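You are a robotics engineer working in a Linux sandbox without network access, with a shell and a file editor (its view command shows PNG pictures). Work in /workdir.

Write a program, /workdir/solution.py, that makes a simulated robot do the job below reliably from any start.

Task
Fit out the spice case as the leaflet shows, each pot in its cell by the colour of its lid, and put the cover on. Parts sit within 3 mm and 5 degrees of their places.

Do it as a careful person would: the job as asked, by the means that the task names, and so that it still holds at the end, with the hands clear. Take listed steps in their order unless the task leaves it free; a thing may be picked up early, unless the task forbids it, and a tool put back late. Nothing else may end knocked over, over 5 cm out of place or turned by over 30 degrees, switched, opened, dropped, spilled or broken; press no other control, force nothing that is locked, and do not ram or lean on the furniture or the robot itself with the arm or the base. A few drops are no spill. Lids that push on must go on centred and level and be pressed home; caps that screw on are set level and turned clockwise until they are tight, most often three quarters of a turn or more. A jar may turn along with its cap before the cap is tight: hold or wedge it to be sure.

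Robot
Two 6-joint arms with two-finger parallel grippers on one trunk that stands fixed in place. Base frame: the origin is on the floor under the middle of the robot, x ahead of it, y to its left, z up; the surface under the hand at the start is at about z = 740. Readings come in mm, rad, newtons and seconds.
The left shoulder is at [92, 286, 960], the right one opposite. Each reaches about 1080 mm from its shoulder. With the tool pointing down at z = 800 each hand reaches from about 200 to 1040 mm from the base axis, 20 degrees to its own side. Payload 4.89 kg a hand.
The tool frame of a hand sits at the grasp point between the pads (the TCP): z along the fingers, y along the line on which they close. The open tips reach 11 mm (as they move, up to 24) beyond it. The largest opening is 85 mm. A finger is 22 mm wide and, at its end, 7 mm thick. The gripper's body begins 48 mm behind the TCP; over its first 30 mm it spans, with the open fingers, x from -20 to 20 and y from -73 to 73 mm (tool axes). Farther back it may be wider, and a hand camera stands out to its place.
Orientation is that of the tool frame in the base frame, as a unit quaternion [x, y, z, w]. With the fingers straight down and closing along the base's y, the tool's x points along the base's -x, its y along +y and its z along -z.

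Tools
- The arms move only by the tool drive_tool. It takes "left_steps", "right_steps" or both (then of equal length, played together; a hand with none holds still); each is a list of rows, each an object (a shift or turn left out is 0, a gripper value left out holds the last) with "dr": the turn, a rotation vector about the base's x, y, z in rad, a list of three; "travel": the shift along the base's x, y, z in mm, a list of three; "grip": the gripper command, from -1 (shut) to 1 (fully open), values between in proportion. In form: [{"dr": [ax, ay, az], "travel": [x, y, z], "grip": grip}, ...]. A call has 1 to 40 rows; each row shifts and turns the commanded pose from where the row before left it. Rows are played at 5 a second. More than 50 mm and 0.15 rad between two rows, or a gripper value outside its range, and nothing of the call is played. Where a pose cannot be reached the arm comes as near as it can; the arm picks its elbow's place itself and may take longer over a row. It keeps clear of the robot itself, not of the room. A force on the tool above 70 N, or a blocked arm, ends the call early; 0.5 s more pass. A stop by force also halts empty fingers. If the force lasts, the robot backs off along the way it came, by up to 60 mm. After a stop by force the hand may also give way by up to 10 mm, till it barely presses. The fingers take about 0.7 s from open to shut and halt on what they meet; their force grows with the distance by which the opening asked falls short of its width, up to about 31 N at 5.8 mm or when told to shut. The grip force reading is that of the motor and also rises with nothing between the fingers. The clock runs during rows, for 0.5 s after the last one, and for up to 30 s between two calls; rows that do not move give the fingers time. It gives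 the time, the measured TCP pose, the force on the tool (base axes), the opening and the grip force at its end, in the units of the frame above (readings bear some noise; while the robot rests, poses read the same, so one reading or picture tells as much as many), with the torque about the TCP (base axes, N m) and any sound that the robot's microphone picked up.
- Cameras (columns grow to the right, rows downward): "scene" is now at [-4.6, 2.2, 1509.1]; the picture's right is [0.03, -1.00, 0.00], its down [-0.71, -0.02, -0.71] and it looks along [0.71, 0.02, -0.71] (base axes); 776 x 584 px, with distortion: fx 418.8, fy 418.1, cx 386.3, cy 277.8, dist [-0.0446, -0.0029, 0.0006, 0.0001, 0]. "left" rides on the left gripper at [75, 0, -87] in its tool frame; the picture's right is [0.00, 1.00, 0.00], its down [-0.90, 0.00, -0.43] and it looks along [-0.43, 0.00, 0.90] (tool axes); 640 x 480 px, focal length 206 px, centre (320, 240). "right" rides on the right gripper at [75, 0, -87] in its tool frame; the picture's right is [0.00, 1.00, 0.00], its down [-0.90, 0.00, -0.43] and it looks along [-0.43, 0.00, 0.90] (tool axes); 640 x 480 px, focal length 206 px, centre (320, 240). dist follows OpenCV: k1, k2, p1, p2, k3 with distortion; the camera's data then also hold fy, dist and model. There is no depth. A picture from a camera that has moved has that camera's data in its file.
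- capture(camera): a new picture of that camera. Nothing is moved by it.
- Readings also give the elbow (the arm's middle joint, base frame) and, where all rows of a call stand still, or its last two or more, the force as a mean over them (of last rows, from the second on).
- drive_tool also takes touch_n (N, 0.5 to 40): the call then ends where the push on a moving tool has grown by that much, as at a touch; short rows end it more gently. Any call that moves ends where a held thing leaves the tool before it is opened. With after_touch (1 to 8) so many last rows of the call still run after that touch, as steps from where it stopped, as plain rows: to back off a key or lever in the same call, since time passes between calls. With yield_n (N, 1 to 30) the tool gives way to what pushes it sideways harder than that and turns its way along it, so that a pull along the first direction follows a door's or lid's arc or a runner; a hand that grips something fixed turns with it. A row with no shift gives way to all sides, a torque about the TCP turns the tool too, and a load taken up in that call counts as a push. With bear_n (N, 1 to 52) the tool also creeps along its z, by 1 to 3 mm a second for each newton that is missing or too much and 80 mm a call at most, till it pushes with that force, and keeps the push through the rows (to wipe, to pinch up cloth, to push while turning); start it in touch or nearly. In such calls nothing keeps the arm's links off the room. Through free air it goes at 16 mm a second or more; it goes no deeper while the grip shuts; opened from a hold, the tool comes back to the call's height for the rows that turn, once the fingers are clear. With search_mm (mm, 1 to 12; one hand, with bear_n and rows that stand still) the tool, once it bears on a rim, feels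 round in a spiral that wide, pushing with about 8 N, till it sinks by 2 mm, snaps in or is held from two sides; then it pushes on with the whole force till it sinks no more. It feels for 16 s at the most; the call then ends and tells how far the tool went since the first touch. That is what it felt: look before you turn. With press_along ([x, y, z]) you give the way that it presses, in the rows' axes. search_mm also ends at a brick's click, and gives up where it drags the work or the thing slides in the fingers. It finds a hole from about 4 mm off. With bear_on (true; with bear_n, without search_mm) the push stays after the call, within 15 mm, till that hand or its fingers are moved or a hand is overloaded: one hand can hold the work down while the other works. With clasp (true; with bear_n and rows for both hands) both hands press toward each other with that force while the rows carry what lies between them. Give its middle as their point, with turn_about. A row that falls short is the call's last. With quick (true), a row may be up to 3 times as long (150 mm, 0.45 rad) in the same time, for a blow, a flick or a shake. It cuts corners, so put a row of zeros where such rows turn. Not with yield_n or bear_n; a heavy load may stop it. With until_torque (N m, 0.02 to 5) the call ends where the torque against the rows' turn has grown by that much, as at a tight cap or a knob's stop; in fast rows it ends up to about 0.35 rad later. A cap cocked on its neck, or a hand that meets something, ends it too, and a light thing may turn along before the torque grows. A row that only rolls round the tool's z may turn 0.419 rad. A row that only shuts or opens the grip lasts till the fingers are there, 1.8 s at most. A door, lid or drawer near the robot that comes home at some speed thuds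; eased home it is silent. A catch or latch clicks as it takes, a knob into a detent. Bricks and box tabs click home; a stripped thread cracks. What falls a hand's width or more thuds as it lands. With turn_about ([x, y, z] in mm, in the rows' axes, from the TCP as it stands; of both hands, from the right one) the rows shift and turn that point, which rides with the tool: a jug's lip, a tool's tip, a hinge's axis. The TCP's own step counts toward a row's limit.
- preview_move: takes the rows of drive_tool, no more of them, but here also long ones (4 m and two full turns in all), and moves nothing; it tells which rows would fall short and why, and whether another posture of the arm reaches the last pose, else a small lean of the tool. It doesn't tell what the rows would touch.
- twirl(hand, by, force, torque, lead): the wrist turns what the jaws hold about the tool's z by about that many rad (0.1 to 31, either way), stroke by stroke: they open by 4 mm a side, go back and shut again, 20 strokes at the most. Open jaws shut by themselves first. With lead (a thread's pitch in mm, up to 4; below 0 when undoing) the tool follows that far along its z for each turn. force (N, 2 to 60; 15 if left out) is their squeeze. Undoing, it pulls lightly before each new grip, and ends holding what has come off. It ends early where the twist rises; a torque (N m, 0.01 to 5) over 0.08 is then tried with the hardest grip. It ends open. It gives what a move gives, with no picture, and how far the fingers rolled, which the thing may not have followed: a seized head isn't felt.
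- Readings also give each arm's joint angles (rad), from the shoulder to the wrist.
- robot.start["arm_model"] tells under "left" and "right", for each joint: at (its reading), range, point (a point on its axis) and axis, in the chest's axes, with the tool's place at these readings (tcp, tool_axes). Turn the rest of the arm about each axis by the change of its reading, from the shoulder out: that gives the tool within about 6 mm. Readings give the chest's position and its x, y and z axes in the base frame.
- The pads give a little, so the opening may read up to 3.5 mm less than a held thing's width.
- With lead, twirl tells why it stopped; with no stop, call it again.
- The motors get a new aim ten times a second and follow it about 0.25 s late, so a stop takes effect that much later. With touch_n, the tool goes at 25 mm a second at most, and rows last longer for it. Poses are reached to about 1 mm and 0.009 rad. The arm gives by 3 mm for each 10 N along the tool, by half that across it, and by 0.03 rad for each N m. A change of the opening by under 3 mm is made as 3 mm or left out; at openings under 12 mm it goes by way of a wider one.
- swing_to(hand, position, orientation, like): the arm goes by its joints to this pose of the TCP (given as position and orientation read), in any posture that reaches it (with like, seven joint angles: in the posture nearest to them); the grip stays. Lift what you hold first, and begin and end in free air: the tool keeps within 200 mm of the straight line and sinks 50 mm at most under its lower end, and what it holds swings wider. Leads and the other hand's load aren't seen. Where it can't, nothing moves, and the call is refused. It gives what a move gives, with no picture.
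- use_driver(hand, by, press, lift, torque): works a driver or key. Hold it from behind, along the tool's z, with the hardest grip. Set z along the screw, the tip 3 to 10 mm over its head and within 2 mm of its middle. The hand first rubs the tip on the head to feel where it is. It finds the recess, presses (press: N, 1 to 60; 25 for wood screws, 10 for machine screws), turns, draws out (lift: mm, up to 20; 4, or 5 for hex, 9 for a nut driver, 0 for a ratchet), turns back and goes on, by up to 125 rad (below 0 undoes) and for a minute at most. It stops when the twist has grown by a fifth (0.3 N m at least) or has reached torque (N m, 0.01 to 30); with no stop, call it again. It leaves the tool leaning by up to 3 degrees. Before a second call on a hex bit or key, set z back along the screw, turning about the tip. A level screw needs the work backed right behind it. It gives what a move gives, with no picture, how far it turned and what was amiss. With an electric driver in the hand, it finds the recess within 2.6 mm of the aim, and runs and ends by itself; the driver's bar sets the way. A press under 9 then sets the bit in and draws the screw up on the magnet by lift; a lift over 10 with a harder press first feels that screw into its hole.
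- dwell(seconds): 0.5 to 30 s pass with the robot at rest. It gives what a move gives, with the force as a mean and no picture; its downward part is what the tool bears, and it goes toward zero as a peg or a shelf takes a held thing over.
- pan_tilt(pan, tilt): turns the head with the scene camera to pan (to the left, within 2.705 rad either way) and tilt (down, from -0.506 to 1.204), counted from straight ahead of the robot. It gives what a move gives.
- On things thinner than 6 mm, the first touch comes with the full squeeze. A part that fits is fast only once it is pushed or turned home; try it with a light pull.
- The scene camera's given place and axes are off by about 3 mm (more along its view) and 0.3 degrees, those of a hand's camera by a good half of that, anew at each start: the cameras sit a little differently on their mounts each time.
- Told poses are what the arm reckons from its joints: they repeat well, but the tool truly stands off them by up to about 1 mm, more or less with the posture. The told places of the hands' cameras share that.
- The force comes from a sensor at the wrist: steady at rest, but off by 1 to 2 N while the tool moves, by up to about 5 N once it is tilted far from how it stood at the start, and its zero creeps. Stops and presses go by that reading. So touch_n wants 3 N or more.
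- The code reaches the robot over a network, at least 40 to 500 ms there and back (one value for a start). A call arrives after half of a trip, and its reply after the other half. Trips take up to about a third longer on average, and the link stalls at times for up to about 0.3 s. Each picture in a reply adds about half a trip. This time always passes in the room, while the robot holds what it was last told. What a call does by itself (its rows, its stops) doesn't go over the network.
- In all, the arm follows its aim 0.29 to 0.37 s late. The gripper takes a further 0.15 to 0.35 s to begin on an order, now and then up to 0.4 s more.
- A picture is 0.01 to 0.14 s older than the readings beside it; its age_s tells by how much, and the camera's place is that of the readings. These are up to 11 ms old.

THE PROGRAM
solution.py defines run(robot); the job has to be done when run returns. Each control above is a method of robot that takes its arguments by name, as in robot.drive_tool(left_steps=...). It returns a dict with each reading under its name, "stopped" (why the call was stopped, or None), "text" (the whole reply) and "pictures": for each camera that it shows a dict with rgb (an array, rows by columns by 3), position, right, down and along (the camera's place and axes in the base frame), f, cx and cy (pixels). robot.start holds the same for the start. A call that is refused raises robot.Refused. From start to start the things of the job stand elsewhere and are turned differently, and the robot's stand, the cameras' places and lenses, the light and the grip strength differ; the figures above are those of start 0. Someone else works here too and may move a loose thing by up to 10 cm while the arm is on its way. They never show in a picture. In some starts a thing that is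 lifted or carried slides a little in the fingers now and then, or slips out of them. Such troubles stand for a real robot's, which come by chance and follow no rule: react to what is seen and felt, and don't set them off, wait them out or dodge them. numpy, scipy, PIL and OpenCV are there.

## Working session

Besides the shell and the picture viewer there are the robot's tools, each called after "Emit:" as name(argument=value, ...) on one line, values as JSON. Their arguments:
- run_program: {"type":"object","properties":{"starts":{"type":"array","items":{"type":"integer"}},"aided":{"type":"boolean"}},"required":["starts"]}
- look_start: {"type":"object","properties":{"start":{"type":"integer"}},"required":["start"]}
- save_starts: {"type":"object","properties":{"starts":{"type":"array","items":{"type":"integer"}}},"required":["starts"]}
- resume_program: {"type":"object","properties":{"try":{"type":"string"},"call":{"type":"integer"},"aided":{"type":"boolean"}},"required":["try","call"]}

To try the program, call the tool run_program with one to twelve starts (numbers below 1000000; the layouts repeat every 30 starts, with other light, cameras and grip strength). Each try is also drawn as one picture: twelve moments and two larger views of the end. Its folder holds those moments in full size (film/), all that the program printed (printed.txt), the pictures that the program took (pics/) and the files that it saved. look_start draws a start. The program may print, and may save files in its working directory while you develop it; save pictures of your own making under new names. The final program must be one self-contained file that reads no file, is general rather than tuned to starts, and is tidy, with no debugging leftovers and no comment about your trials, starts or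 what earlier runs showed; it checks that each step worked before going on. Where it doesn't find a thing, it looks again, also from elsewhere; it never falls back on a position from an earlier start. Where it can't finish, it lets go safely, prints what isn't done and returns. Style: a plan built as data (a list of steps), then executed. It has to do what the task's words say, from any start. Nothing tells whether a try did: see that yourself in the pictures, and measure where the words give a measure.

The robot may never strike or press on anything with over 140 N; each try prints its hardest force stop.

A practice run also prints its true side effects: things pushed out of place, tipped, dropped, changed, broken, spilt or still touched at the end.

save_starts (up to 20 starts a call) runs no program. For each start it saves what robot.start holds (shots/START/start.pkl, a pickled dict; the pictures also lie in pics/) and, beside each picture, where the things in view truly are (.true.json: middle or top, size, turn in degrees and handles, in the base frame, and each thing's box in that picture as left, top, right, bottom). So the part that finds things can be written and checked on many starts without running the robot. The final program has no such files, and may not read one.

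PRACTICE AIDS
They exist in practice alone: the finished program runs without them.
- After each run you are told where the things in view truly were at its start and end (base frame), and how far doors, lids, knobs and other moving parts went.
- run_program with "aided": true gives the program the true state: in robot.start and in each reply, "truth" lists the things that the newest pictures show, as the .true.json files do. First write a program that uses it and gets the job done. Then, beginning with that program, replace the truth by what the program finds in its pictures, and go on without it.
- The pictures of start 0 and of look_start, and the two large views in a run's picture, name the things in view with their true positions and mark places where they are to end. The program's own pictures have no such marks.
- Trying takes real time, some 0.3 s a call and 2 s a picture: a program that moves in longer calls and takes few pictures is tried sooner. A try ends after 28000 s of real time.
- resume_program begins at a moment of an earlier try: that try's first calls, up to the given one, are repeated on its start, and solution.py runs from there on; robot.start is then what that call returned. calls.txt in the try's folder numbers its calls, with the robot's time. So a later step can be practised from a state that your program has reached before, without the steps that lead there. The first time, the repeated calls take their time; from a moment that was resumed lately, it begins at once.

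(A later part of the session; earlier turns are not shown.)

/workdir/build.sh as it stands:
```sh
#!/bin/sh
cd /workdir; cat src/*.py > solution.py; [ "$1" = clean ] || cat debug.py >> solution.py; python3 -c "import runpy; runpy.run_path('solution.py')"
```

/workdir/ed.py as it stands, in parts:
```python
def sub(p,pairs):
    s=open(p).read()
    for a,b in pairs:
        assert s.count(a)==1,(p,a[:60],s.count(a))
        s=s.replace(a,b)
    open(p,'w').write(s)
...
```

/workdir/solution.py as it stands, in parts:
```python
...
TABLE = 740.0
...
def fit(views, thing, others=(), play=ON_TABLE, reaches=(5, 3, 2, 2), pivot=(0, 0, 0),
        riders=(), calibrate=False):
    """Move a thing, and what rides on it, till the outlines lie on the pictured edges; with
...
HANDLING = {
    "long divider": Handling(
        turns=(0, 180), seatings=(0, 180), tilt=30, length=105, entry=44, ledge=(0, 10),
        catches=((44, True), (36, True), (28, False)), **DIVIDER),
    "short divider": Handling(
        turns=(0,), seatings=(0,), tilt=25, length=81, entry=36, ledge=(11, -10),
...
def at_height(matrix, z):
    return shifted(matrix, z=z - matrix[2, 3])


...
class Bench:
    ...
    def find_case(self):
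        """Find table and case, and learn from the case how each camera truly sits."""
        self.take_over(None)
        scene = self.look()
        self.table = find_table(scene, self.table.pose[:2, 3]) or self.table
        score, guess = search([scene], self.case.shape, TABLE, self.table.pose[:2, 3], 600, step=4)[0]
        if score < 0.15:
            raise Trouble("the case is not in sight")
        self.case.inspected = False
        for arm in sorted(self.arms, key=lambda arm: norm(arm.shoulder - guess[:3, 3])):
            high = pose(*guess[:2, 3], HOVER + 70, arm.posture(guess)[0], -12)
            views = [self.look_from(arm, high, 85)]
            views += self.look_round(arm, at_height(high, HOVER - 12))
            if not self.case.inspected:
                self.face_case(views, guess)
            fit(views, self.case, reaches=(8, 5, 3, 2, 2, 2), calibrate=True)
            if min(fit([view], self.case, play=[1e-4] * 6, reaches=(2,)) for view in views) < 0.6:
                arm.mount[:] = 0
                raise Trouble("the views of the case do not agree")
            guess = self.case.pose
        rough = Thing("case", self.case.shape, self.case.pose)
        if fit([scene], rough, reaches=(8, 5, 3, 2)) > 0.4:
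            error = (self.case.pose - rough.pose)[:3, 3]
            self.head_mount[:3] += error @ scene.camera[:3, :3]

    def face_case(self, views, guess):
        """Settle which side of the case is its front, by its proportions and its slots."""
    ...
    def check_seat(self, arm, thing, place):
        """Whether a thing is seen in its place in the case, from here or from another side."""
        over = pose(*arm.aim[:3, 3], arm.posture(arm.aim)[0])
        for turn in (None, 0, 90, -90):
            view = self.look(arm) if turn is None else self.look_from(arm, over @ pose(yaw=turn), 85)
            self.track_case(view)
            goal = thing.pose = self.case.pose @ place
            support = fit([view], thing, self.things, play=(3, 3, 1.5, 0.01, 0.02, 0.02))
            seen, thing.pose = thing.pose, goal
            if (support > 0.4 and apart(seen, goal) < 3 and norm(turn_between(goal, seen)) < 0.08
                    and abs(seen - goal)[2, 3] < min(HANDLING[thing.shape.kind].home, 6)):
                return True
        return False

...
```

```bash
cd /workdir && cat debug.py && cat sum.py && cat test.py && tail -60 runs/022_start12/printed.txt | cut -c1-200; ls runs/022_start12 runs/022_start12/pics | tail -20
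```

```text
# ======== development logging, not part of the program
import pickle as _pk, time as _tm
np.set_printoptions(precision=2, suppress=True, linewidth=200)
def _p(T):
    if T is None: return 'None'
    e=Rotation.from_matrix(T[:3,:3]).as_euler('ZYX',degrees=True)
    return '(%.2f %.2f %.2f | %.2f %.1f %.1f)'%(*T[:3,3],*e)
_S={'n':0,'pic':0,'clock':0,'log':[],'sup':0}
def _log(*a): print('[c%d p%d t%.0f]'%(_S['n'],_S['pic'],_S['clock']),*a,flush=True)
def _state(b):
    ts=[b.case]+b.parts
    return dict(things=[(None if t.pose is None else t.pose.copy(),t.fitted,t.inspected) for t in ts],stray=[t.is_stray for t in ts],last=[t.last_seen for t in ts],
        arms=[(a.mount.copy(),ts.index(a.held) if a.held else None,a.grip,a.aim,a.first_grip) for a in b.arms],
        table=(b.table.pose[:2,3],*(2*b.table.shape.solids[0].half[:2]),yaw_of(b.table.pose)),head=b.head_mount.copy())
class _Rec:
    def __init__(s,r): s.r=r; s.start=r.start; s.Refused=r.Refused; _S['log'].append(('start',{},s.strip(r.start)))
    def strip(s,d):
        d=dict(d); d['pictures']={k:{a:b for a,b in v.items() if a!='rgb'} for k,v in d['pictures'].items()}; return d
    def __getattr__(s,n):
        def f(**kw):
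            st=_state(_S['bench']) if 'bench' in _S else None
            r=getattr(s.r,n)(**kw); _S['n']+=1; _S['pic']+=len(r['pictures']); _S['clock']=r.get('clock',_S['clock'])
            _S['log'].append((n,kw,s.strip(r),st))
            extra=[l for l in r['text'].split('\n') if not l.startswith(('left','right','chest','head','clock','taken')) and 'as was asked' not in l]
            if extra: _log('TEXT',extra)
            for t in (r.get('truth') or []) if n=='capture' else []:
                c=np.array(t.get('centre',t.get('middle',[0,0,0]))); k=_S.setdefault('tr',{}).setdefault(t['name'],[])
                b=_S.get('bench')
                mine=[x for x in (b.things if b else []) if x.shape.kind.split()[-1] in t['name']]
                if any(norm((apply(x.pose,(0,0,t['size'][2]/2))-c))<4 for x in mine) and k: continue
                if not any(norm(c-o)<4 for o in k):
                    if k and ('divider' not in t['name'] or len(k)>2): _log('      TRUTH',t['name'],c,t.get('yaw'),'tilt',t.get('tilt'))
                    k.append(c)
            return r
        return f
def _wrap(owner,name,show):
    g=owner if isinstance(owner,dict) else None
    if not (name in g if g else hasattr(owner,name)): return
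    f=g[name] if g else getattr(owner,name)
    def w(*a,**k):
        gen=show(*a,**k); next(gen)
        try: r=f(*a,**k)
        except Trouble as e:
            _log('  !',name,e,'sup %.2f'%_S['sup']); raise
        try: gen.send(r)
        except StopIteration: pass
        return r
    if g: g[name]=w
    else: setattr(owner,name,w)
def _on(owner):
    def d(f): _wrap(owner,f.__name__[1:],f)
    return d
@_on(globals())
def _fit(views,thing,*a,**k):
    r=yield; _S['sup']=r; _S['fitted']=thing.pose
    if 'hook' in _S: _S['hook'](views,thing,r)
@_on(globals())
def _sightings(*a,**k):
    r=yield; _S['merit']=[round(float(m),2) for m,_ in r]
    if len(a[0])>4: _S.setdefault('sv',{})[a[1]]=_S['merit']
@_on(globals())
def _slot_darkness(v,p):
    r=yield; _log('slots %.3f yaw %.0f sup %.2f'%(r,yaw_of(p),_S['sup']))
@_on(globals())
def _evidence(v,d,rv,o):
    r=yield; _log('  evidence','flip' if rv[0].is_stray else 'step','%.2f'%r)
@_on(Bench)
def _drag(s,arm,hand,shift):
    _log('TEXT drag',arm.side,_p(hand),shift); yield
@_on(Bench)
def _find_case(s,*a):
    _S['bench']=s
    yield; _log('case',_p(s.case.pose),'table',_p(s.table.pose),s.table.shape.solids[0].half[:2],'mounts',[(a.mount*[1,1,1,1e3,1e3,1e3]) for a in s.arms],s.head_mount[:3])
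@_on(Bench)
def _survey(s,*a):
    t=_tm.process_time(); yield; _log('survey cpu %.1f'%(_tm.process_time()-t))
    for p in s.parts:
        if not p.fitted: _log('   ','FALLEN'*p.is_stray,p.name,_p(p.pose),_S.get('sv',{}).get(p.shape))
@_on(Bench)
def _carry_out(s,step):
    _log('STEP',step.part,_p(step.place)); yield
@_on(Bench)
def _confirm(s,v,t):
    b=t.pose; yield; _log('  confirm',t.name,_p(t.pose),'moved',_p(inv(b)@t.pose),_S['merit'])
@_on(Bench)
def _pick_up(s,t,c):
    _log('  pick',c.arm.side,'cost %.1f'%c.cost,_p(c.pick),c.turn,c.seating); r=yield; _log('  picked',r,c.arm.opening,c.arm.readings[c.arm.side+'_grip_force'])
@_on(Bench)
def _measure_held(s,arm,*a):
    b=arm.grip; L=[]; _S['hook']=lambda v,t,r: L.append(r); yield; del _S['hook']; _log('  held change',_p(inv(b)@arm.grip),'sup %.2f %.2f'%(L[0],max(L)),arm.opening,'at',_p(arm.held.pose))
@_on(Bench)
def _track_case(s,*a):
    b=s.case.pose; r=yield; _log('  case change',_p(inv(b)@s.case.pose),'sup %.2f'%_S['sup'],r)
@_on(Bench)
def _line_up(s,arm,t):
    n=_S['n']; yield; _log('  lined',_S['n']-n,_p(inv(t)@arm.held.pose),arm.force,arm.moment)
@_on(Bench)
def _lower(s,arm,g,*a,**k):
    r=yield; _log('  lowered',a,_p(inv(g)@arm.held.pose),arm.force@g[:3,:3],arm.moment@g[:3,:3])
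@_on(Bench)
def _feel_in(s,arm,g):
    n=_S['n']; f,m=arm.force,arm.moment; r=yield
    if _S['n']>n: _log('  felt',sum(x[0]!='capture' for x in _S['log'][n+1:]),r,_S.pop('sw',''),_p(inv(g)@arm.held.pose),' '.join('%.1f/%.2f'%((np.array(x[2][arm.side+'_wrist_force'])-f)[2],(np.array(x[2][arm.side+'_moment'])-m)@g[:3,1]) for x in _S['log'][n+1:] if x[0]!='capture'))
@_on(Bench)
def _set_down(s,arm,spot):
    _log('  set down',_p(spot)); yield
@_on(Bench)
def _check_seat(s,v,t,place):
    n=_S['n']; r=yield; _log('  seat',t.name,r,_p(inv(s.case.pose@place)@_S['fitted']),'sup %.2f'%_S['sup'],'looks',(_S['n']-n+1)//2)
@_on(Bench)
def _measure_swing(s,arm):
    r=yield; _S['sw']=_S.get('sw','')+'<%+.1f>'%r
@_on(Bench)
def _square_up(s,arm,l):
    b=arm.grip; yield; _log('  squared',_p(inv(b)@arm.grip))
@_on(Bench)
def _strays(s,v,part,centre,*a):
    r=yield; _log('STRAYS' if len(v)==3 else 'strays',part.name,centre[:2,3].round(),' '.join('%.2f %s'%(m,_p(t.pose@t.shape.standing)) for m,t in r[:1]),[round(float(m),2) for m,_ in r[1:5]])
@_on(Bench)
def _hand_over(s,g):
    _log('TEXT hand over'); yield
_run=run
def run(robot):
    t=_tm.time()
    try: _run(_Rec(robot))
    finally:
        _pk.dump(_S['log'],open('calls.pkl','wb')); _log('END real %.0f cpu %.0f'%(_tm.time()-t,_tm.process_time())); print(' '*3000)
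import sys,re,glob
full='-f' in sys.argv
for a in [a for a in sys.argv[1:] if a!='-f']:
  n,_,st=a.partition(':')
  for d in sorted(glob.glob('/workdir/runs/%03d_start%s'%(int(n),st or '*'))):
    print('==',d.split('/')[-1]); cur=None; out=[]
    def flush():
        global cur
        if cur and (full or cur[1]): print(cur[0][:420])
        cur=None
    ok=0
    for l in open(d+'/printed.txt'):
        l=l.rstrip(); m=re.match(r'\[c(\d+) p\d+ t\d+\] +(.*)',l); c,t=(m.group(1),m.group(2)) if m else ('',l)
        nums=[float(x) for x in re.findall(r'-?\d+\.\d+',t)]
        if not t.strip(): continue
        if t.startswith('STEP'): flush(); cur=['c'+c+' '+t[5:t.index('(')],False]; nl=0
        elif t.startswith('pick ') and cur:
            cur[0]+=' '+t.split()[1][0].upper()
            if abs(nums[5])+abs(nums[6])>0: cur[0]+='(tilt %.0f,%.0f)'%(nums[5],nums[6])
        elif t.startswith('picked False') and cur: cur[0]+=' MOVED'; cur[1]=True
        elif t.startswith('set down') and cur: cur[0]+=' relay'
        elif t.startswith('felt') and cur:
            k,e=t.split()[1:3]
            if e!='(0,': cur[0]+=' catch%s%s'%(k,'-' if '-' in e else '+'); nl+=1; cur[1]|=nl>2
        elif t.startswith('lowered') and cur:
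            cur[0]+=' gap%.1f'%nums[2]; cur[1]|=abs(nums[2])>=2
        elif t.startswith('held change') and cur:
            if max(map(abs,nums[:3]))>2.5 or max(map(abs,nums[3:6]))>2: cur[0]+=' c%s held[%.1f %.1f %.1f|%.1f %.1f]'%(c,*nums[:5]); cur[1]=True
        elif t.startswith('case change') and cur:
            if max(map(abs,nums[:3]))>2.5 or 'False' in t: cur[0]+=' c%s case[%.1f %.1f|%.1f s%.2f]'%(c,nums[0],nums[1],nums[3],nums[6]); cur[1]=True
        elif t.startswith('seat') and cur:
            cur[0]+=' seat%s[%.1f %.1f %.1f|%.1f %.1f s%.2f]'%('' if 'True' in t else 'BAD',*nums[:3],*nums[4:7]); cur[1]|='True' not in t or 'looks 1' not in t; ok+='True' in t
        elif t.startswith(('TRUTH','TEXT','END','FALLEN','STRAYS')) or not m or 'None' in t:
            k=cur and [ '   ..',False]; 
            if cur and not t.startswith('END'): cur[1]=cur[1] or len(cur[0])>6
            flush(); print('  c'+c,t[:260], 'seated %d'%ok if t.startswith('END') else '', l[:20] if t.startswith('END') else ''); cur=k
    flush()

# practice harness: lets go of parts at random moments of their first carry
import random as _rd
_T={'left':None,'done':set(),'rng':None}
_P={'divider':0.7,'pot':0.35,'tube':0.7,'cover':0.7}
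_pick=Bench.pick_up
def _pick_up(s,t,c):
    r=_pick(s,t,c); _T['left']=None
    _T['rng']=_T['rng'] or _rd.Random(int(s.table.pose[0,3])+_SEED)
    if r and id(t) not in _T['done']:
        _T['done'].add(id(t))
        if _T['rng'].random()<_P[t.name.split()[-1]]: _T['left']=_T['rng'].randint(3,int(12+apart(t.pose,s.case.pose)/19))
    return r
Bench.pick_up=_pick_up
_drv=Arm.drive
def _drive(s,rows,**o):
    if s.held and _T['left'] is not None:
        if _T['left']<len(rows):
            k=_T['left']; _T['left']=None; rows=[dict(r) for r in rows[:k+4]]; rows[k]['grip']=(s.opening+8)/42.5-1
            t=s.held; s.held=None; _drv(s,rows); t.pose=s.hand@s.grip; s.aim=s.hand; t.lose()
            _log('TEXT test drop at',_p(t.last_seen)); raise Trouble('test drop')
        _T['left']-=len(rows)
    return _drv(s,rows,**o)
Arm.drive=_drive
_see=Bench.see_through; _co=Bench.carry_out
class _Skip(Exception): pass
def _carry_out(s,step):
    _T['n']+=1
    if _T['n']>4: raise _Skip
    return _co(s,step)
def _see_through(s,step):
    _T['n']=0
    if _ONLY and not any(k in step.part for k in _ONLY): return True
    try: _see(s,step)
    except _Skip:
        print('SKIPPED',step.part)
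        if 'divider' in step.part: return False
        for p in s.parts:
            if p.name==step.part: p.fitted=p.pose is not None
    return True
Bench.see_through=_see_through; Bench.carry_out=_carry_out
[c640 p169 t2376]   picked True 42.5 21.8
[c643 p170 t2383]   held change (-0.09 0.53 -0.08 | -0.00 -0.0 0.1) sup 0.71 0.71 42.5 at (747.19 -215.96 835.29 | 45.10 0.1 -0.4)
[c643 p170 t2383]   case change (0.22 0.63 0.44 | 0.04 -0.0 0.0) sup 0.69 True
[c646 p171 t2388]   held change (-0.05 -0.15 -0.19 | 0.00 -0.0 -0.0) sup 0.73 0.79 42.5 at (748.36 -215.51 790.36 | 45.08 -0.2 -0.3)
[c646 p171 t2388]   case change (0.06 -0.49 -0.23 | -0.04 -0.0 0.0) sup 0.73 True
[c650 p171 t2397]   lined 4 (-0.49 -0.58 0.23 | 0.01 -0.2 -0.3) [ 0.6 -0.3 -0.1] [ 0.05  0.11 -0.01]
[c651 p171 t2401]   lowered () (-0.42 -0.09 1.23 | 0.01 -0.2 -0.3) [ 0.64 -0.35  2.3 ] [ 0.08  0.07 -0.  ]
[c654 p172 t2405]   case change (-0.22 0.13 -0.10 | -0.03 0.0 -0.0) sup 0.70 True
[c654 p172 t2405]   seat white pot True (-0.44 0.26 1.66 | -0.00 -0.1 0.0) sup 0.85 looks 1
[c654 p172 t2405] STEP tube (0.00 -79.50 39.00 | 0.00 0.0 0.0)
[c658 p174 t2411]   confirm tube (450.68 -255.06 751.51 | 104.33 0.0 0.0) moved (-0.17 1.12 1.70 | 0.24 0.0 0.0) [0.39, 0.27]
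[c658 p174 t2411]   pick right cost 0.6 (0.00 0.00 31.00 | 0.00 0.0 0.0) 180 0
[c660 p175 t2416]   confirm tube (450.94 -253.25 750.97 | -75.70 0.0 -0.0) moved (-1.69 0.70 -0.54 | -0.03 0.0 -0.0) [0.7]
[c663 p175 t2423]   picked True 23.5 21.6
[c666 p176 t2430]   held change (0.79 -0.02 2.00 | 0.10 -2.6 -0.0) sup 0.70 0.92 23.5 at (668.32 -262.06 837.12 | 0.20 -2.7 -0.4)
[c666 p176 t2430]   case change (0.03 -0.36 0.43 | -0.12 -0.0 -0.0) sup 0.75 True
[c669 p177 t2434]   held change (-0.81 0.06 -2.02 | -0.21 2.6 -0.0) sup 0.94 0.94 23.5 at (666.75 -262.52 797.06 | -0.02 2.3 -0.4)
[c669 p177 t2434]   case change (-0.17 0.03 -0.32 | 0.06 -0.0 -0.0) sup 0.70 True
[c673 p177 t2443]   lined 4 (-0.12 -0.46 -1.03 | 0.07 -0.0 -0.3) [ 0.7 -0.1  0.4] [0.02 0.11 0.  ]
[c674 p177 t2446]   lowered () (-0.45 -0.16 -0.53 | 0.07 -0.1 -0.3) [ 0.2 -0.1  2.1] [0.02 0.04 0.02]
[c677 p178 t2450]   case change (-0.06 -0.08 0.02 | -0.02 -0.0 0.0) sup 0.78 True
[c677 p178 t2450]   seat tube True (-0.43 -0.17 -0.21 | -0.03 0.4 0.0) sup 0.96 looks 1
[c677 p178 t2450] STEP cover (0.00 0.00 36.00 | 0.00 0.0 0.0)
[c677 p178 t2450]   pick right cost 0.0 (0.00 0.00 75.62 | 0.00 0.0 0.0) 180 0
[c679 p179 t2453]   confirm cover (692.37 -493.67 737.49 | -20.33 0.0 0.0) moved (0.46 0.32 0.32 | -0.06 0.0 -0.0) [0.39]
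[c682 p179 t2460]   picked True 27.5 21.8
[c685 p180 t2468]   held change (-0.01 0.03 -0.19 | -0.28 -0.1 0.3) sup 0.83 0.83 27.5 at (669.70 -180.08 835.69 | -0.24 -0.0 0.4)
[c685 p180 t2468]   case change (0.10 1.84 1.34 | 0.14 -0.0 0.0) sup 0.75 True
[c688 p181 t2472]   held change (0.03 -0.04 -0.16 | 0.01 0.1 -0.0) sup 0.75 0.77 27.5 at (670.55 -178.61 791.15 | -0.23 0.2 -0.1)
[c688 p181 t2472]   case change (0.00 -0.00 0.00 | 0.00 0.0 -0.0) sup 0.31 True
[c692 p181 t2481]   lined 4 (0.01 0.38 -0.38 | -0.31 0.2 -0.1) [ 0.3 -0.2 -2.6] [0.03 0.08 0.  ]
[c693 p181 t2482]   lowered () (0.76 0.23 5.43 | -0.31 0.1 -0.2) [ 0.4 -0.  -1.5] [0.02 0.06 0.02]
[c694 p182 t2482]   held change (-0.24 0.13 0.05 | 0.00 0.0 -0.1) sup 0.59 0.59 27.5 at (670.29 -178.95 781.25 | -0.23 0.2 -0.3)
[c694 p182 t2482]   case change (0.00 -0.00 0.00 | 0.00 0.0 -0.0) sup 0.25 True
[c697 p183 t2487]   held change (0.07 -0.10 0.15 | -0.01 -0.0 0.1) sup 0.78 0.83 27.5 at (669.96 -179.14 835.95 | -0.25 0.2 -0.2)
[c697 p183 t2487]   case change (-0.03 0.46 0.19 | -0.04 -0.0 0.0) sup 0.80 True
[c700 p184 t2492]   held change (-0.00 0.01 -0.11 | -0.01 0.0 -0.1) sup 0.74 0.75 27.5 at (670.45 -178.15 791.52 | -0.26 0.2 -0.3)
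[c700 p184 t2492]   case change (0.00 0.00 0.00 | -0.00 0.0 -0.0) sup 0.30 True
[c702 p184 t2496]   lined 2 (-0.03 -0.34 0.12 | -0.29 0.3 -0.2) [ 0.6  0.  -2.3] [0.01 0.12 0.01]
[c703 p184 t2499]   lowered () (-0.13 -1.29 -2.78 | -0.29 0.3 -0.3) [ 1.2 -2.7 -2.7] [-0.07  0.08  0.06]
[c706 p185 t2502]   case change (0.00 0.00 0.00 | -0.00 0.0 -0.0) sup 0.30 True
[c708 p186 t2504]   case change (0.00 0.00 0.00 | -0.00 0.0 -0.0) sup 0.93 True
[c710 p187 t2509]   case change (0.00 0.00 0.00 | -0.00 0.0 -0.0) sup 0.92 True
[c712 p188 t2516]   case change (0.00 0.00 0.00 | -0.00 0.0 -0.0) sup 0.87 True
[c712 p188 t2516]   seat cover False (-0.24 -0.63 -3.49 | -0.07 -0.0 0.1) sup 0.95 looks 4
[c718 p189 t2528]   held change (0.15 -0.78 -2.86 | -0.00 -0.1 -0.1) sup 0.56 0.81 27.5 at (670.65 -178.96 834.28 | 0.05 -0.0 -0.4)
[c718 p189 t2528]   case change (0.00 -0.19 -0.00 | -0.01 0.0 -0.0) sup 0.33 True
[c721 p190 t2533]   held change (0.02 -0.01 -0.15 | 0.01 0.0 -0.0) sup 0.49 0.73 27.5 at (669.83 -179.07 792.92 | 0.06 0.0 -0.4)
[c721 p190 t2533]   case change (0.00 0.00 -0.00 | -0.00 0.0 0.0) sup 0.27 True
[c722 p190 t2536]   lined 1 (-0.24 0.03 1.18 | 0.02 0.1 -0.5) [ 1.  -0.1 -2.5] [0.01 0.16 0.  ]
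[c723 p190 t2538]   lowered () (0.41 -0.56 -2.42 | 0.02 0.0 -0.2) [ 0.9 -1.1 -2.4] [0.01 0.18 0.05]
[c726 p191 t2542]   case change (0.00 0.00 -0.00 | -0.00 0.0 0.0) sup 0.27 True
[c728 p192 t2545]   case change (0.00 0.00 -0.00 | -0.00 0.0 0.0) sup 0.88 True
[c730 p193 t2549]   case change (0.00 0.00 -0.00 | -0.00 0.0 0.0) sup 0.89 True
[c732 p194 t2556]   case change (0.00 0.00 -0.00 | -0.00 0.0 0.0) sup 0.90 True
[c732 p194 t2556]   seat cover False (0.56 -0.33 -3.14 | -0.07 -0.0 0.1) sup 0.95 looks 4
The cover was felt to go home, but no picture bears that out.
The case is fitted out and covered.
[c733 p194 t2560] END real 2191 cpu 177
                                                                                                                                                                                                        
runs/022_start12:
calls.pkl
calls.txt
film.png
printed.txt
solution.pyls: cannot access 'runs/022_start12/pics': No such file or directory
```

```bash
cd /workdir && grep -H 'seat cover\|confirm cover' runs/*/printed.txt | cut -c1-170; grep -h ' case (' runs/01[5-9]*/printed.txt runs/02*/printed.txt | cut -c1-260
```

```text
runs/012_start8/printed.txt:[c758 p218 t1562]   confirm cover (912.09 -488.07 738.77 | -85.30 -0.0 -0.0) moved (0.33 2.03 -0.61 | -0.07 -0.0 0.0) [0.43]
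runs/012_start8/printed.txt:[c789 p228 t1638]   confirm cover (909.43 -491.56 738.77 | -85.05 -0.0 -0.0) moved (-0.09 1.13 -0.09 | -0.15 0.0 0.0) [0.41]
runs/012_start8/printed.txt:[c820 p238 t1710]   confirm cover (908.58 -491.86 738.96 | -85.03 -0.0 -0.0) moved (0.50 2.03 -0.18 | -0.05 -0.0 0.0) [0.4]
runs/012_start8/printed.txt:[c851 p248 t1786]   confirm cover (907.77 -492.32 739.01 | -85.17 -0.0 -0.0) moved (0.68 2.42 -0.32 | -0.10 0.0 -0.0) [0.39]
runs/012_start8/printed.txt:[c882 p258 t1861]   confirm cover (906.57 -489.67 738.88 | -85.26 -0.0 -0.0) moved (0.36 1.95 -0.49 | -0.17 -0.0 -0.0) [0.43]
runs/012_start8/printed.txt:[c913 p268 t1933]   confirm cover (904.88 -490.18 738.88 | -85.20 -0.0 -0.0) moved (0.31 1.93 -0.36 | -0.12 -0.0 0.0) [0.42]
runs/012_start8/printed.txt:[c944 p278 t2009]   confirm cover (902.33 -493.46 738.83 | -85.31 -0.0 -0.0) moved (0.58 1.88 -0.50 | -0.19 -0.0 -0.0) [0.36]
runs/015_start2/printed.txt:[c430 p142 t1259]   confirm cover (706.11 -418.78 740.46 | -72.72 0.0 -0.0) moved (3.47 0.13 0.52 | -0.02 0.0 -0.0) [0.36]
runs/015_start2/printed.txt:[c445 p145 t1288]   seat cover True (-0.43 0.48 0.60 | 0.05 -0.4 0.1) sup 0.82 looks 1
runs/015_start4/printed.txt:[c482 p149 t1146]   confirm cover (854.22 -441.75 738.43 | 4.51 -0.0 0.0) moved (0.84 -0.21 0.53 | -0.29 0.0 0.0) [0.44]
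runs/015_start4/printed.txt:[c498 p152 t1174]   seat cover True (-2.72 -0.01 -1.37 | 0.18 0.2 0.1) sup 0.82 looks 1
runs/016_start7/printed.txt:[c497 p123 t905]   confirm cover (921.82 -362.33 739.64 | 76.86 0.0 -0.0) moved (4.67 -0.49 -0.06 | -0.10 -0.0 0.0) [0.37]
runs/016_start7/printed.txt:[c516 p126 t937]   seat cover True (-0.45 0.51 -0.22 | -0.02 -0.0 -0.0) sup 0.88 looks 1
runs/016_start9/printed.txt:[c468 p117 t965]   confirm cover (744.38 -347.88 738.33 | -90.14 -0.0 0.0) moved (-0.35 1.87 -0.24 | -0.04 0.0 0.0) [0.49]
runs/016_start9/printed.txt:[c499 p123 t1023]   seat cover True (-1.65 0.18 -1.42 | 0.05 0.1 -0.0) sup 0.88 looks 1
runs/018_start11/printed.txt:[c501 p126 t1007]   confirm cover (745.94 -309.16 738.45 | -84.65 -0.0 0.0) moved (-0.01 2.36 0.64 | -0.17 -0.0 -0.0) [0.41]
runs/018_start11/printed.txt:[c518 p129 t1040]   seat cover True (-2.34 -0.04 -1.42 | -0.01 -0.0 0.1) sup 0.80 looks 1
runs/018_start5/printed.txt:[c623 p162 t1175]   confirm cover (902.10 -427.34 740.48 | -89.38 -0.0 0.0) moved (-0.16 2.13 -0.23 | -0.07 -0.0 -0.0) [0.31]
runs/018_start5/printed.txt:[c640 p165 t1203]   seat cover True (-2.04 0.83 -0.00 | 0.16 -0.0 -0.0) sup 0.84 looks 1
runs/022_start12/printed.txt:[c679 p179 t2453]   confirm cover (692.37 -493.67 737.49 | -20.33 0.0 0.0) moved (0.46 0.32 0.32 | -0.06 0.0 -0.0) [0.39]
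runs/022_start12/printed.txt:[c712 p188 t2516]   seat cover False (-0.24 -0.63 -3.49 | -0.07 -0.0 0.1) sup 0.95 looks 4
runs/022_start12/printed.txt:[c732 p194 t2556]   seat cover False (0.56 -0.33 -3.14 | -0.07 -0.0 0.1) sup 0.95 looks 4
[c20 p9 t55] case (634.09 -85.61 739.55 | 158.97 0.0 -0.0) table (738.78 -43.81 740.00 | 0.00 0.0 0.0) [367.5 650. ] mounts [array([-1.23,  1.63, -6.44, -2.71,  0.18,  0.29]), array([ 0.63, -0.46,  0.5 , -1.49,  2.43,  1.2 ])] [ 5.9   8.73 -6.62]
[c20 p9 t51] case (807.92 -151.64 737.94 | 99.24 -0.0 -0.0) table (880.32 -139.74 740.00 | 0.00 0.0 0.0) [365.  642.5] mounts [array([ 1.31,  0.45, -4.22, -0.8 ,  0.72,  1.94]), array([ 0.91, -0.13, -0.53,  0.03,  0.71, -0.92])] [ 5.23  4.42 -4.28]
[c20 p9 t55] case (778.84 -139.64 739.20 | -100.26 0.0 -0.0) table (871.18 -97.35 740.00 | 90.00 0.0 0.0) [645.  367.5] mounts [array([-0.67,  1.91, -1.47, -5.05, -0.48,  0.53]), array([ 0.47,  0.76,  0.92, -1.08,  0.6 ,  3.8 ])] [-1.64 -1.7   1.3 ]
[c20 p9 t50] case (774.61 -60.66 739.33 | -159.11 0.0 -0.0) table (887.68 -52.88 740.00 | 90.00 0.0 0.0) [655.  377.5] mounts [array([-0.31,  1.16, -2.83,  0.59,  1.4 ,  1.08]), array([-0.55,  0.43,  1.21, -1.11,  0.63,  1.19])] [-6.41  7.83 -7.28]
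[c20 p9 t54] case (730.06 -77.11 738.32 | -83.70 0.0 0.0) table (829.05 -100.67 740.00 | 90.00 0.0 0.0) [650. 370.] mounts [array([ 0.18,  0.3 , -4.55, -0.13, -0.71,  0.93]), array([-0.4 ,  0.29, -0.62,  0.31, -2.29,  3.72])] [-3.06  4.15 -3.75]
[c20 p9 t52] case (781.41 1.99 738.52 | 95.14 -0.0 0.0) table (819.18 13.88 740.00 | 89.33 0.0 0.0) [649.15 366.7 ] mounts [array([ 0.5 , -0.41, -1.26,  0.57,  0.31,  3.18]), array([-0.3 ,  0.02,  2.98,  0.1 ,  0.41,  1.57])] [ 5.36 -2.36  2.27]
[c20 p9 t49] case (822.62 -11.02 738.54 | -88.65 0.0 -0.0) table (927.16 10.88 740.00 | 90.00 0.0 0.0) [642.5 370. ] mounts [array([-0.9 ,  1.56, -4.6 , -0.82, -1.62, -0.69]), array([-0.12, -2.6 , -2.22, -0.69, -0.47,  1.91])] [ 3.34  1.   -1.29]
[c20 p9 t52] case (781.33 1.97 738.18 | 95.15 -0.0 0.0) table (819.17 14.04 740.00 | 89.33 0.0 0.0) [649.34 366.74] mounts [array([ 0.75, -0.95, -1.19, -0.59, -0.08,  3.35]), array([-0.21, -0.24,  3.15, -0.06,  0.21,  1.16])] [ 5.36 -2.01  2.  ]
[c20 p9 t56] case (804.91 -73.37 739.40 | -89.13 0.0 -0.0) table (927.13 -43.93 740.00 | 90.00 0.0 0.0) [642.5 370. ] mounts [array([ 0.18, -0.53,  3.38, -0.32,  1.25,  0.98]), array([-0.15,  0.8 ,  0.64, -0.75, -1.77, -0.57])] [ 0.96  1.08 -1.51]
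[c20 p9 t55] case (778.88 -139.58 739.34 | -100.30 0.0 -0.0) table (871.18 -97.35 740.00 | 90.00 0.0 0.0) [645.  367.5] mounts [array([-0.78,  2.43, -1.67, -3.75, -0.35,  1.81]), array([ 0.45,  0.32,  1.68, -1.51,  1.16,  1.14])] [-1.7  -1.75  1.35]
[c20 p9 t48] case (848.15 -110.42 739.64 | 21.49 0.0 -0.0) table (913.54 -89.32 740.00 | 90.00 0.0 0.0) [637.5 362.5] mounts [array([-1.43,  1.16, -0.98, -2.48,  0.85,  2.14]), array([-0.21, -1.23, -0.56, -1.57, -0.36,  4.94])] [ 2.73 -5.12  4.71]
[c20 p9 t52] case (668.87 -181.09 737.63 | 0.52 0.0 0.0) table (738.87 -152.76 740.00 | 0.00 0.0 0.0) [370.  647.5] mounts [array([ 0.89, -0.09,  2.01,  1.06,  0.27,  0.78]), array([ 0.97, -1.7 , -2.96, -1.87, -1.51,  2.18])] [-3.82  9.77 -7.63]
[c20 p9 t56] case (650.75 -160.79 739.90 | -94.41 0.0 -0.0) table (784.31 -139.42 740.00 | 90.00 0.0 0.0) [645. 365.] mounts [array([-0.22,  1.03, -1.69, -2.31,  3.33,  0.32]), array([ 1.77,  0.84,  2.16, -2.8 ,  1.2 ,  3.42])] [ 5.27  5.64 -4.84]
[c20 p9 t52] case (669.10 -181.09 737.35 | 0.58 0.0 0.0) table (738.87 -152.76 740.00 | 0.00 0.0 0.0) [370.  647.5] mounts [array([ 0.93, -0.55,  2.22,  0.39,  0.67, -0.12]), array([ 1.02, -1.45, -3.  , -1.02, -1.58,  2.47])] [-3.93  9.79 -7.63]
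[c20 p9 t56] case (650.83 -160.72 739.75 | -94.48 0.0 0.0) table (781.81 -139.42 740.00 | 90.00 0.0 0.0) [645.  367.5] mounts [array([-0.27,  0.97, -1.59, -2.93,  2.91,  1.91]), array([ 1.87,  1.11,  2.12, -2.11,  0.69,  0.34])] [ 5.17  5.68 -4.86]
```

View /workdir/runs/022_start12/film.png

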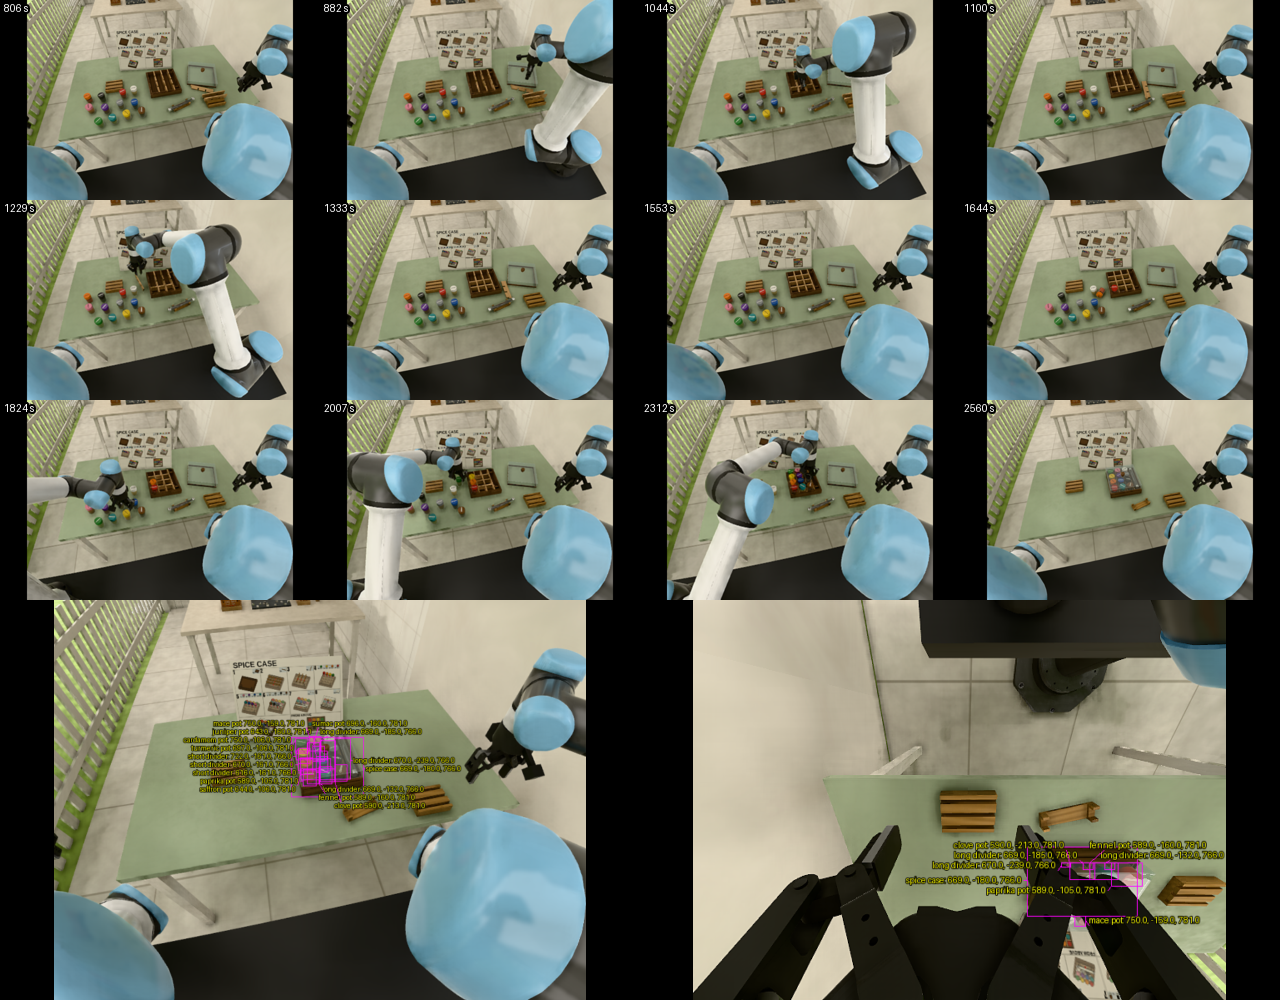

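```bash
cd /workdir && cat ed.py && python3 - <<'E'
from ed import *
sub(J,[("""                self.face_case(views, guess)
            fit(views""","""                self.face_case(views, guess)
            self.case.pose = at_height(self.case.pose, TABLE)
            fit(views"""),
("and abs(seen - goal)[2, 3] < min(HANDLING[thing.shape.kind].home, 6)):","and -6 < (seen - goal)[2, 3] < min(HANDLING[thing.shape.kind].home, 6)):")])
E
./build.sh; awk 'length>100' solution.py | wc -l
```

```text
def sub(p,pairs):
    s=open(p).read()
    for a,b in pairs:
        assert s.count(a)==1,(p,a[:60],s.count(a))
        s=s.replace(a,b)
    open(p,'w').write(s)
def between(p,a,b,new):
    s=open(p).read(); i=s.index(a); j=s.index(b,i) if b else len(s)
    open(p,'w').write(s[:i]+new+s[j:])
P,V,A,J='src/1_parts.py','src/2_vision.py','src/3_arm.py','src/4_job.py'
42
```

Emit:
run_program(starts=[3,14,17,19], aided=true)

```text
start 3: the program ran to its end; ended at 1216 s after 544 calls; force stops 0; side effects: none; picture: runs/023_start3/film.png
truly, at the start (base frame, mm): spice case middle [779.0, -140.0, 766.0], turned -100.0 degrees; long divider middle [855.0, 158.0, 776.0], turned -102.0 degrees; long divider middle [886.0, 151.0, 776.0], turned -102.0 degrees; long divider middle [917.0, 144.0, 776.0], turned -102.0 degrees; short divider middle [566.0, -410.0, 776.0], turned -93.0 degrees; short divider middle [598.0, -412.0, 776.0], turned -93.0 degrees; short divider middle [630.0, -414.0, 776.0], turned -93.0 degrees; paprika pot middle [788.0, 142.0, 773.0], turned -171.0 degrees; saffron pot middle [940.0, 339.0, 773.0], turned -129.0 degrees; turmeric pot middle [568.0, 147.0, 773.0], turned -91.0 degrees; cardamom pot middle [631.0,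 337.0, 773.0], turned -170.0 degrees; fennel pot middle [605.0, 227.0, 773.0], turned 76.0 degrees; juniper pot middle [690.0, 78.0, 773.0], turned -102.0 degrees; sumac pot middle [680.0, 265.0, 773.0], turned -92.0 degrees; mace pot middle [763.0, 365.0, 773.0], turned -146.0 degrees; clove pot middle [598.0, 64.0, 773.0], turned -67.0 degrees
truly, at the end (base frame, mm): spice case middle [779.0, -140.0, 766.0], turned -100.0 degrees; long divider middle [826.0, -148.0, 766.0], turned 80.0 degrees; long divider middle [774.0, -139.0, 766.0], turned 80.0 degrees; long divider middle [721.0, -129.0, 766.0], turned 80.0 degrees; short divider middle [806.0, -91.0, 766.0], turned -10.0 degrees; short divider middle [798.0, -143.0, 766.0], turned -10.0 degrees; short divider middle [788.0, -195.0, 766.0], turned -10.0 degrees; paprika pot middle [865.0, -74.0, 781.0], turned -167.0 degrees; saffron pot middle [856.0, -127.0, 781.0], turned -153.0 degrees; turmeric pot middle [847.0, -178.0, 781.0], turned -101.0 degrees; cardamom pot middle [838.0, -230.0, 781.0], turned 166.0 degrees; fennel pot middle [813.0, -64.0, 781.0], turned 66.0 degrees; juniper pot middle [805.0, -117.0, 781.0], turned -98.0 degrees; sumac pot middle [796.0, -169.0, 781.0], turned -101.0 degrees; mace pot middle [785.0, -222.0, 781.0], turned -156.0 degrees; clove pot middle [762.0, -56.0, 781.0], turned -63.0 degrees

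start 14: the program ran to its end; ended at 1945 s after 813 calls; force stops 0; side effects: none; picture: runs/023_start14/film.png
truly, at the start (base frame, mm): spice case middle [805.0, -73.0, 766.0], turned -89.0 degrees; long divider middle [909.0, 271.0, 776.0], turned -85.0 degrees; long divider middle [941.0, 274.0, 776.0], turned -85.0 degrees; long divider middle [973.0, 277.0, 776.0], turned -85.0 degrees; short divider middle [712.0, -328.0, 776.0], turned -108.0 degrees; short divider middle [743.0, -338.0, 776.0], turned -108.0 degrees; short divider middle [773.0, -348.0, 776.0], turned -108.0 degrees; paprika pot middle [835.0, 213.0, 773.0], turned -57.0 degrees; saffron pot middle [748.0, 393.0, 773.0], turned 21.0 degrees; turmeric pot middle [627.0, 218.0, 773.0], turned -86.0 degrees; cardamom pot middle [577.0, 308.0, 773.0], turned -124.0 degrees; fennel pot middle [665.0, 331.0, 773.0], turned -80.0 degrees; juniper pot middle [704.0, 137.0, 773.0], turned 176.0 degrees; sumac pot middle [730.0, 292.0, 773.0], turned -86.0 degrees; mace pot middle [683.0, 498.0, 773.0], turned 27.0 degrees; clove pot middle [621.0, 113.0, 773.0], turned -154.0 degrees
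truly, at the end (base frame, mm): spice case middle [805.0, -73.0, 766.0], turned -89.0 degrees; long divider middle [853.0, -73.0, 766.0], turned -89.0 degrees; long divider middle [800.0, -74.0, 766.0], turned -89.0 degrees; long divider middle [746.0, -75.0, 766.0], turned -89.0 degrees; short divider middle [823.0, -20.0, 766.0], turned 1.0 degrees; short divider middle [824.0, -73.0, 766.0], turned 1.0 degrees; short divider middle [825.0, -126.0, 766.0], turned 1.0 degrees; paprika pot middle [878.0, 8.0, 781.0], turned -78.0 degrees; saffron pot middle [878.0, -46.0, 781.0], turned -38.0 degrees; turmeric pot middle [880.0, -98.0, 781.0], turned -88.0 degrees; cardamom pot middle [880.0, -151.0, 781.0], turned -124.0 degrees; fennel pot middle [826.0, 6.0, 781.0], turned -124.0 degrees; juniper pot middle [827.0, -46.0, 781.0], turned 87.0 degrees; sumac pot middle [827.0, -100.0, 781.0], turned -130.0 degrees; mace pot middle [829.0, -152.0, 781.0], turned 13.0 degrees; clove pot middle [772.0, 5.0, 781.0], turned 180.0 degrees

start 17: the program ran to its end; ended at 1373 s after 652 calls; force stops 0; side effects: none; picture: runs/023_start17/film.png
truly, at the start (base frame, mm): spice case middle [811.0, -165.0, 766.0], turned -94.0 degrees; long divider middle [850.0, 108.0, 776.0], turned -110.0 degrees; long divider middle [880.0, 97.0, 776.0], turned -110.0 degrees; long divider middle [910.0, 87.0, 776.0], turned -110.0 degrees; short divider middle [595.0, -384.0, 776.0], turned -127.0 degrees; short divider middle [620.0, -403.0, 776.0], turned -127.0 degrees; short divider middle [646.0, -422.0, 776.0], turned -127.0 degrees; paprika pot middle [734.0, 165.0, 773.0], turned -108.0 degrees; saffron pot middle [812.0, 280.0, 773.0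], turned 43.0 degrees; turmeric pot middle [559.0, 136.0, 773.0], turned -81.0 degrees; cardamom pot middle [721.0, 454.0, 773.0], turned -167.0 degrees; fennel pot middle [566.0, 287.0, 773.0], turned -143.0 degrees; juniper pot middle [705.0, 6.0, 773.0], turned -103.0 degrees; sumac pot middle [655.0, 271.0, 773.0], turned 169.0 degrees; mace pot middle [669.0, 373.0, 773.0], turned -168.0 degrees; clove pot middle [635.0, 43.0, 773.0], turned 57.0 degrees
truly, at the end (base frame, mm): spice case middle [811.0, -165.0, 766.0], turned -94.0 degrees; long divider middle [859.0, -168.0, 766.0], turned -94.0 degrees; long divider middle [806.0, -164.0, 766.0], turned 86.0 degrees; long divider middle [753.0, -160.0, 766.0], turned 86.0 degrees; short divider middle [834.0, -113.0, 766.0], turned -4.0 degrees; short divider middle [830.0, -166.0, 766.0], turned -4.0 degrees; short divider middle [826.0, -219.0, 766.0], turned -4.0 degrees; paprika pot middle [890.0, -91.0, 781.0], turned -96.0 degrees; saffron pot middle [887.0, -144.0, 781.0], turned 39.0 degrees; turmeric pot middle [883.0, -196.0, 781.0], turned -85.0 degrees; cardamom pot middle [880.0, -249.0, 781.0], turned 173.0 degrees; fennel pot middle [838.0, -88.0, 781.0], turned -101.0 degrees; juniper pot middle [834.0, -140.0, 781.0], turned -93.0 degrees; sumac pot middle [830.0, -193.0, 781.0], turned 162.0 degrees; mace pot middle [827.0, -246.0, 781.0], turned 169.0 degrees; clove pot middle [786.0, -83.0, 781.0], turned 23.0 degrees

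start 19: the program ran to its end; ended at 1030 s after 552 calls; force stops 0; side effects: none; picture: runs/023_start19/film.png
truly, at the start (base frame, mm): spice case middle [777.0, -140.0, 766.0], turned -97.0 degrees; long divider middle [809.0, 159.0, 776.0], turned -92.0 degrees; long divider middle [841.0, 158.0, 776.0], turned -92.0 degrees; long divider middle [873.0, 157.0, 776.0], turned -92.0 degrees; short divider middle [529.0, -340.0, 776.0], turned -75.0 degrees; short divider middle [559.0, -332.0, 776.0], turned -75.0 degrees; short divider middle [590.0, -324.0, 776.0], turned -75.0 degrees; paprika pot middle [691.0, 164.0, 773.0], turned -81.0 degrees; saffron pot middle [749.0, 357.0, 773.0], turned 155.0 degrees; turmeric pot middle [545.0, 160.0, 773.0], turned -90.0 degrees; cardamom pot middle [535.0, 354.0, 773.0], turned -15.0 degrees; fennel pot middle [549.0, 234.0, 773.0], turned -95.0 degrees; juniper pot middle [617.0, 68.0, 773.0], turned -68.0 degrees; sumac pot middle [624.0, 271.0, 773.0], turned -80.0 degrees; mace pot middle [619.0, 408.0, 773.0], turned -113.0 degrees; clove pot middle [543.0, 39.0, 773.0], turned -167.0 degrees
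truly, at the end (base frame, mm): spice case middle [777.0, -140.0, 766.0], turned -97.0 degrees; long divider middle [825.0, -146.0, 766.0], turned -97.0 degrees; long divider middle [772.0, -140.0, 766.0], turned -97.0 degrees; long divider middle [719.0, -133.0, 766.0], turned -97.0 degrees; short divider middle [802.0, -90.0, 766.0], turned -7.0 degrees; short divider middle [796.0, -142.0, 766.0], turned -6.0 degrees; short divider middle [790.0, -195.0, 766.0], turned -7.0 degrees; paprika pot middle [861.0, -69.0, 781.0], turned -73.0 degrees; saffron pot middle [855.0, -122.0, 781.0], turned 147.0 degrees; turmeric pot middle [848.0, -174.0, 781.0], turned -97.0 degrees; cardamom pot middle [841.0, -228.0, 781.0], turned -22.0 degrees; fennel pot middle [808.0, -64.0, 781.0], turned -102.0 degrees; juniper pot middle [802.0, -117.0, 781.0], turned -60.0 degrees; sumac pot middle [795.0, -168.0, 781.0], turned -87.0 degrees; mace pot middle [789.0, -222.0, 781.0], turned -134.0 degrees; clove pot middle [755.0, -57.0, 781.0], turned -159.0 degrees
```

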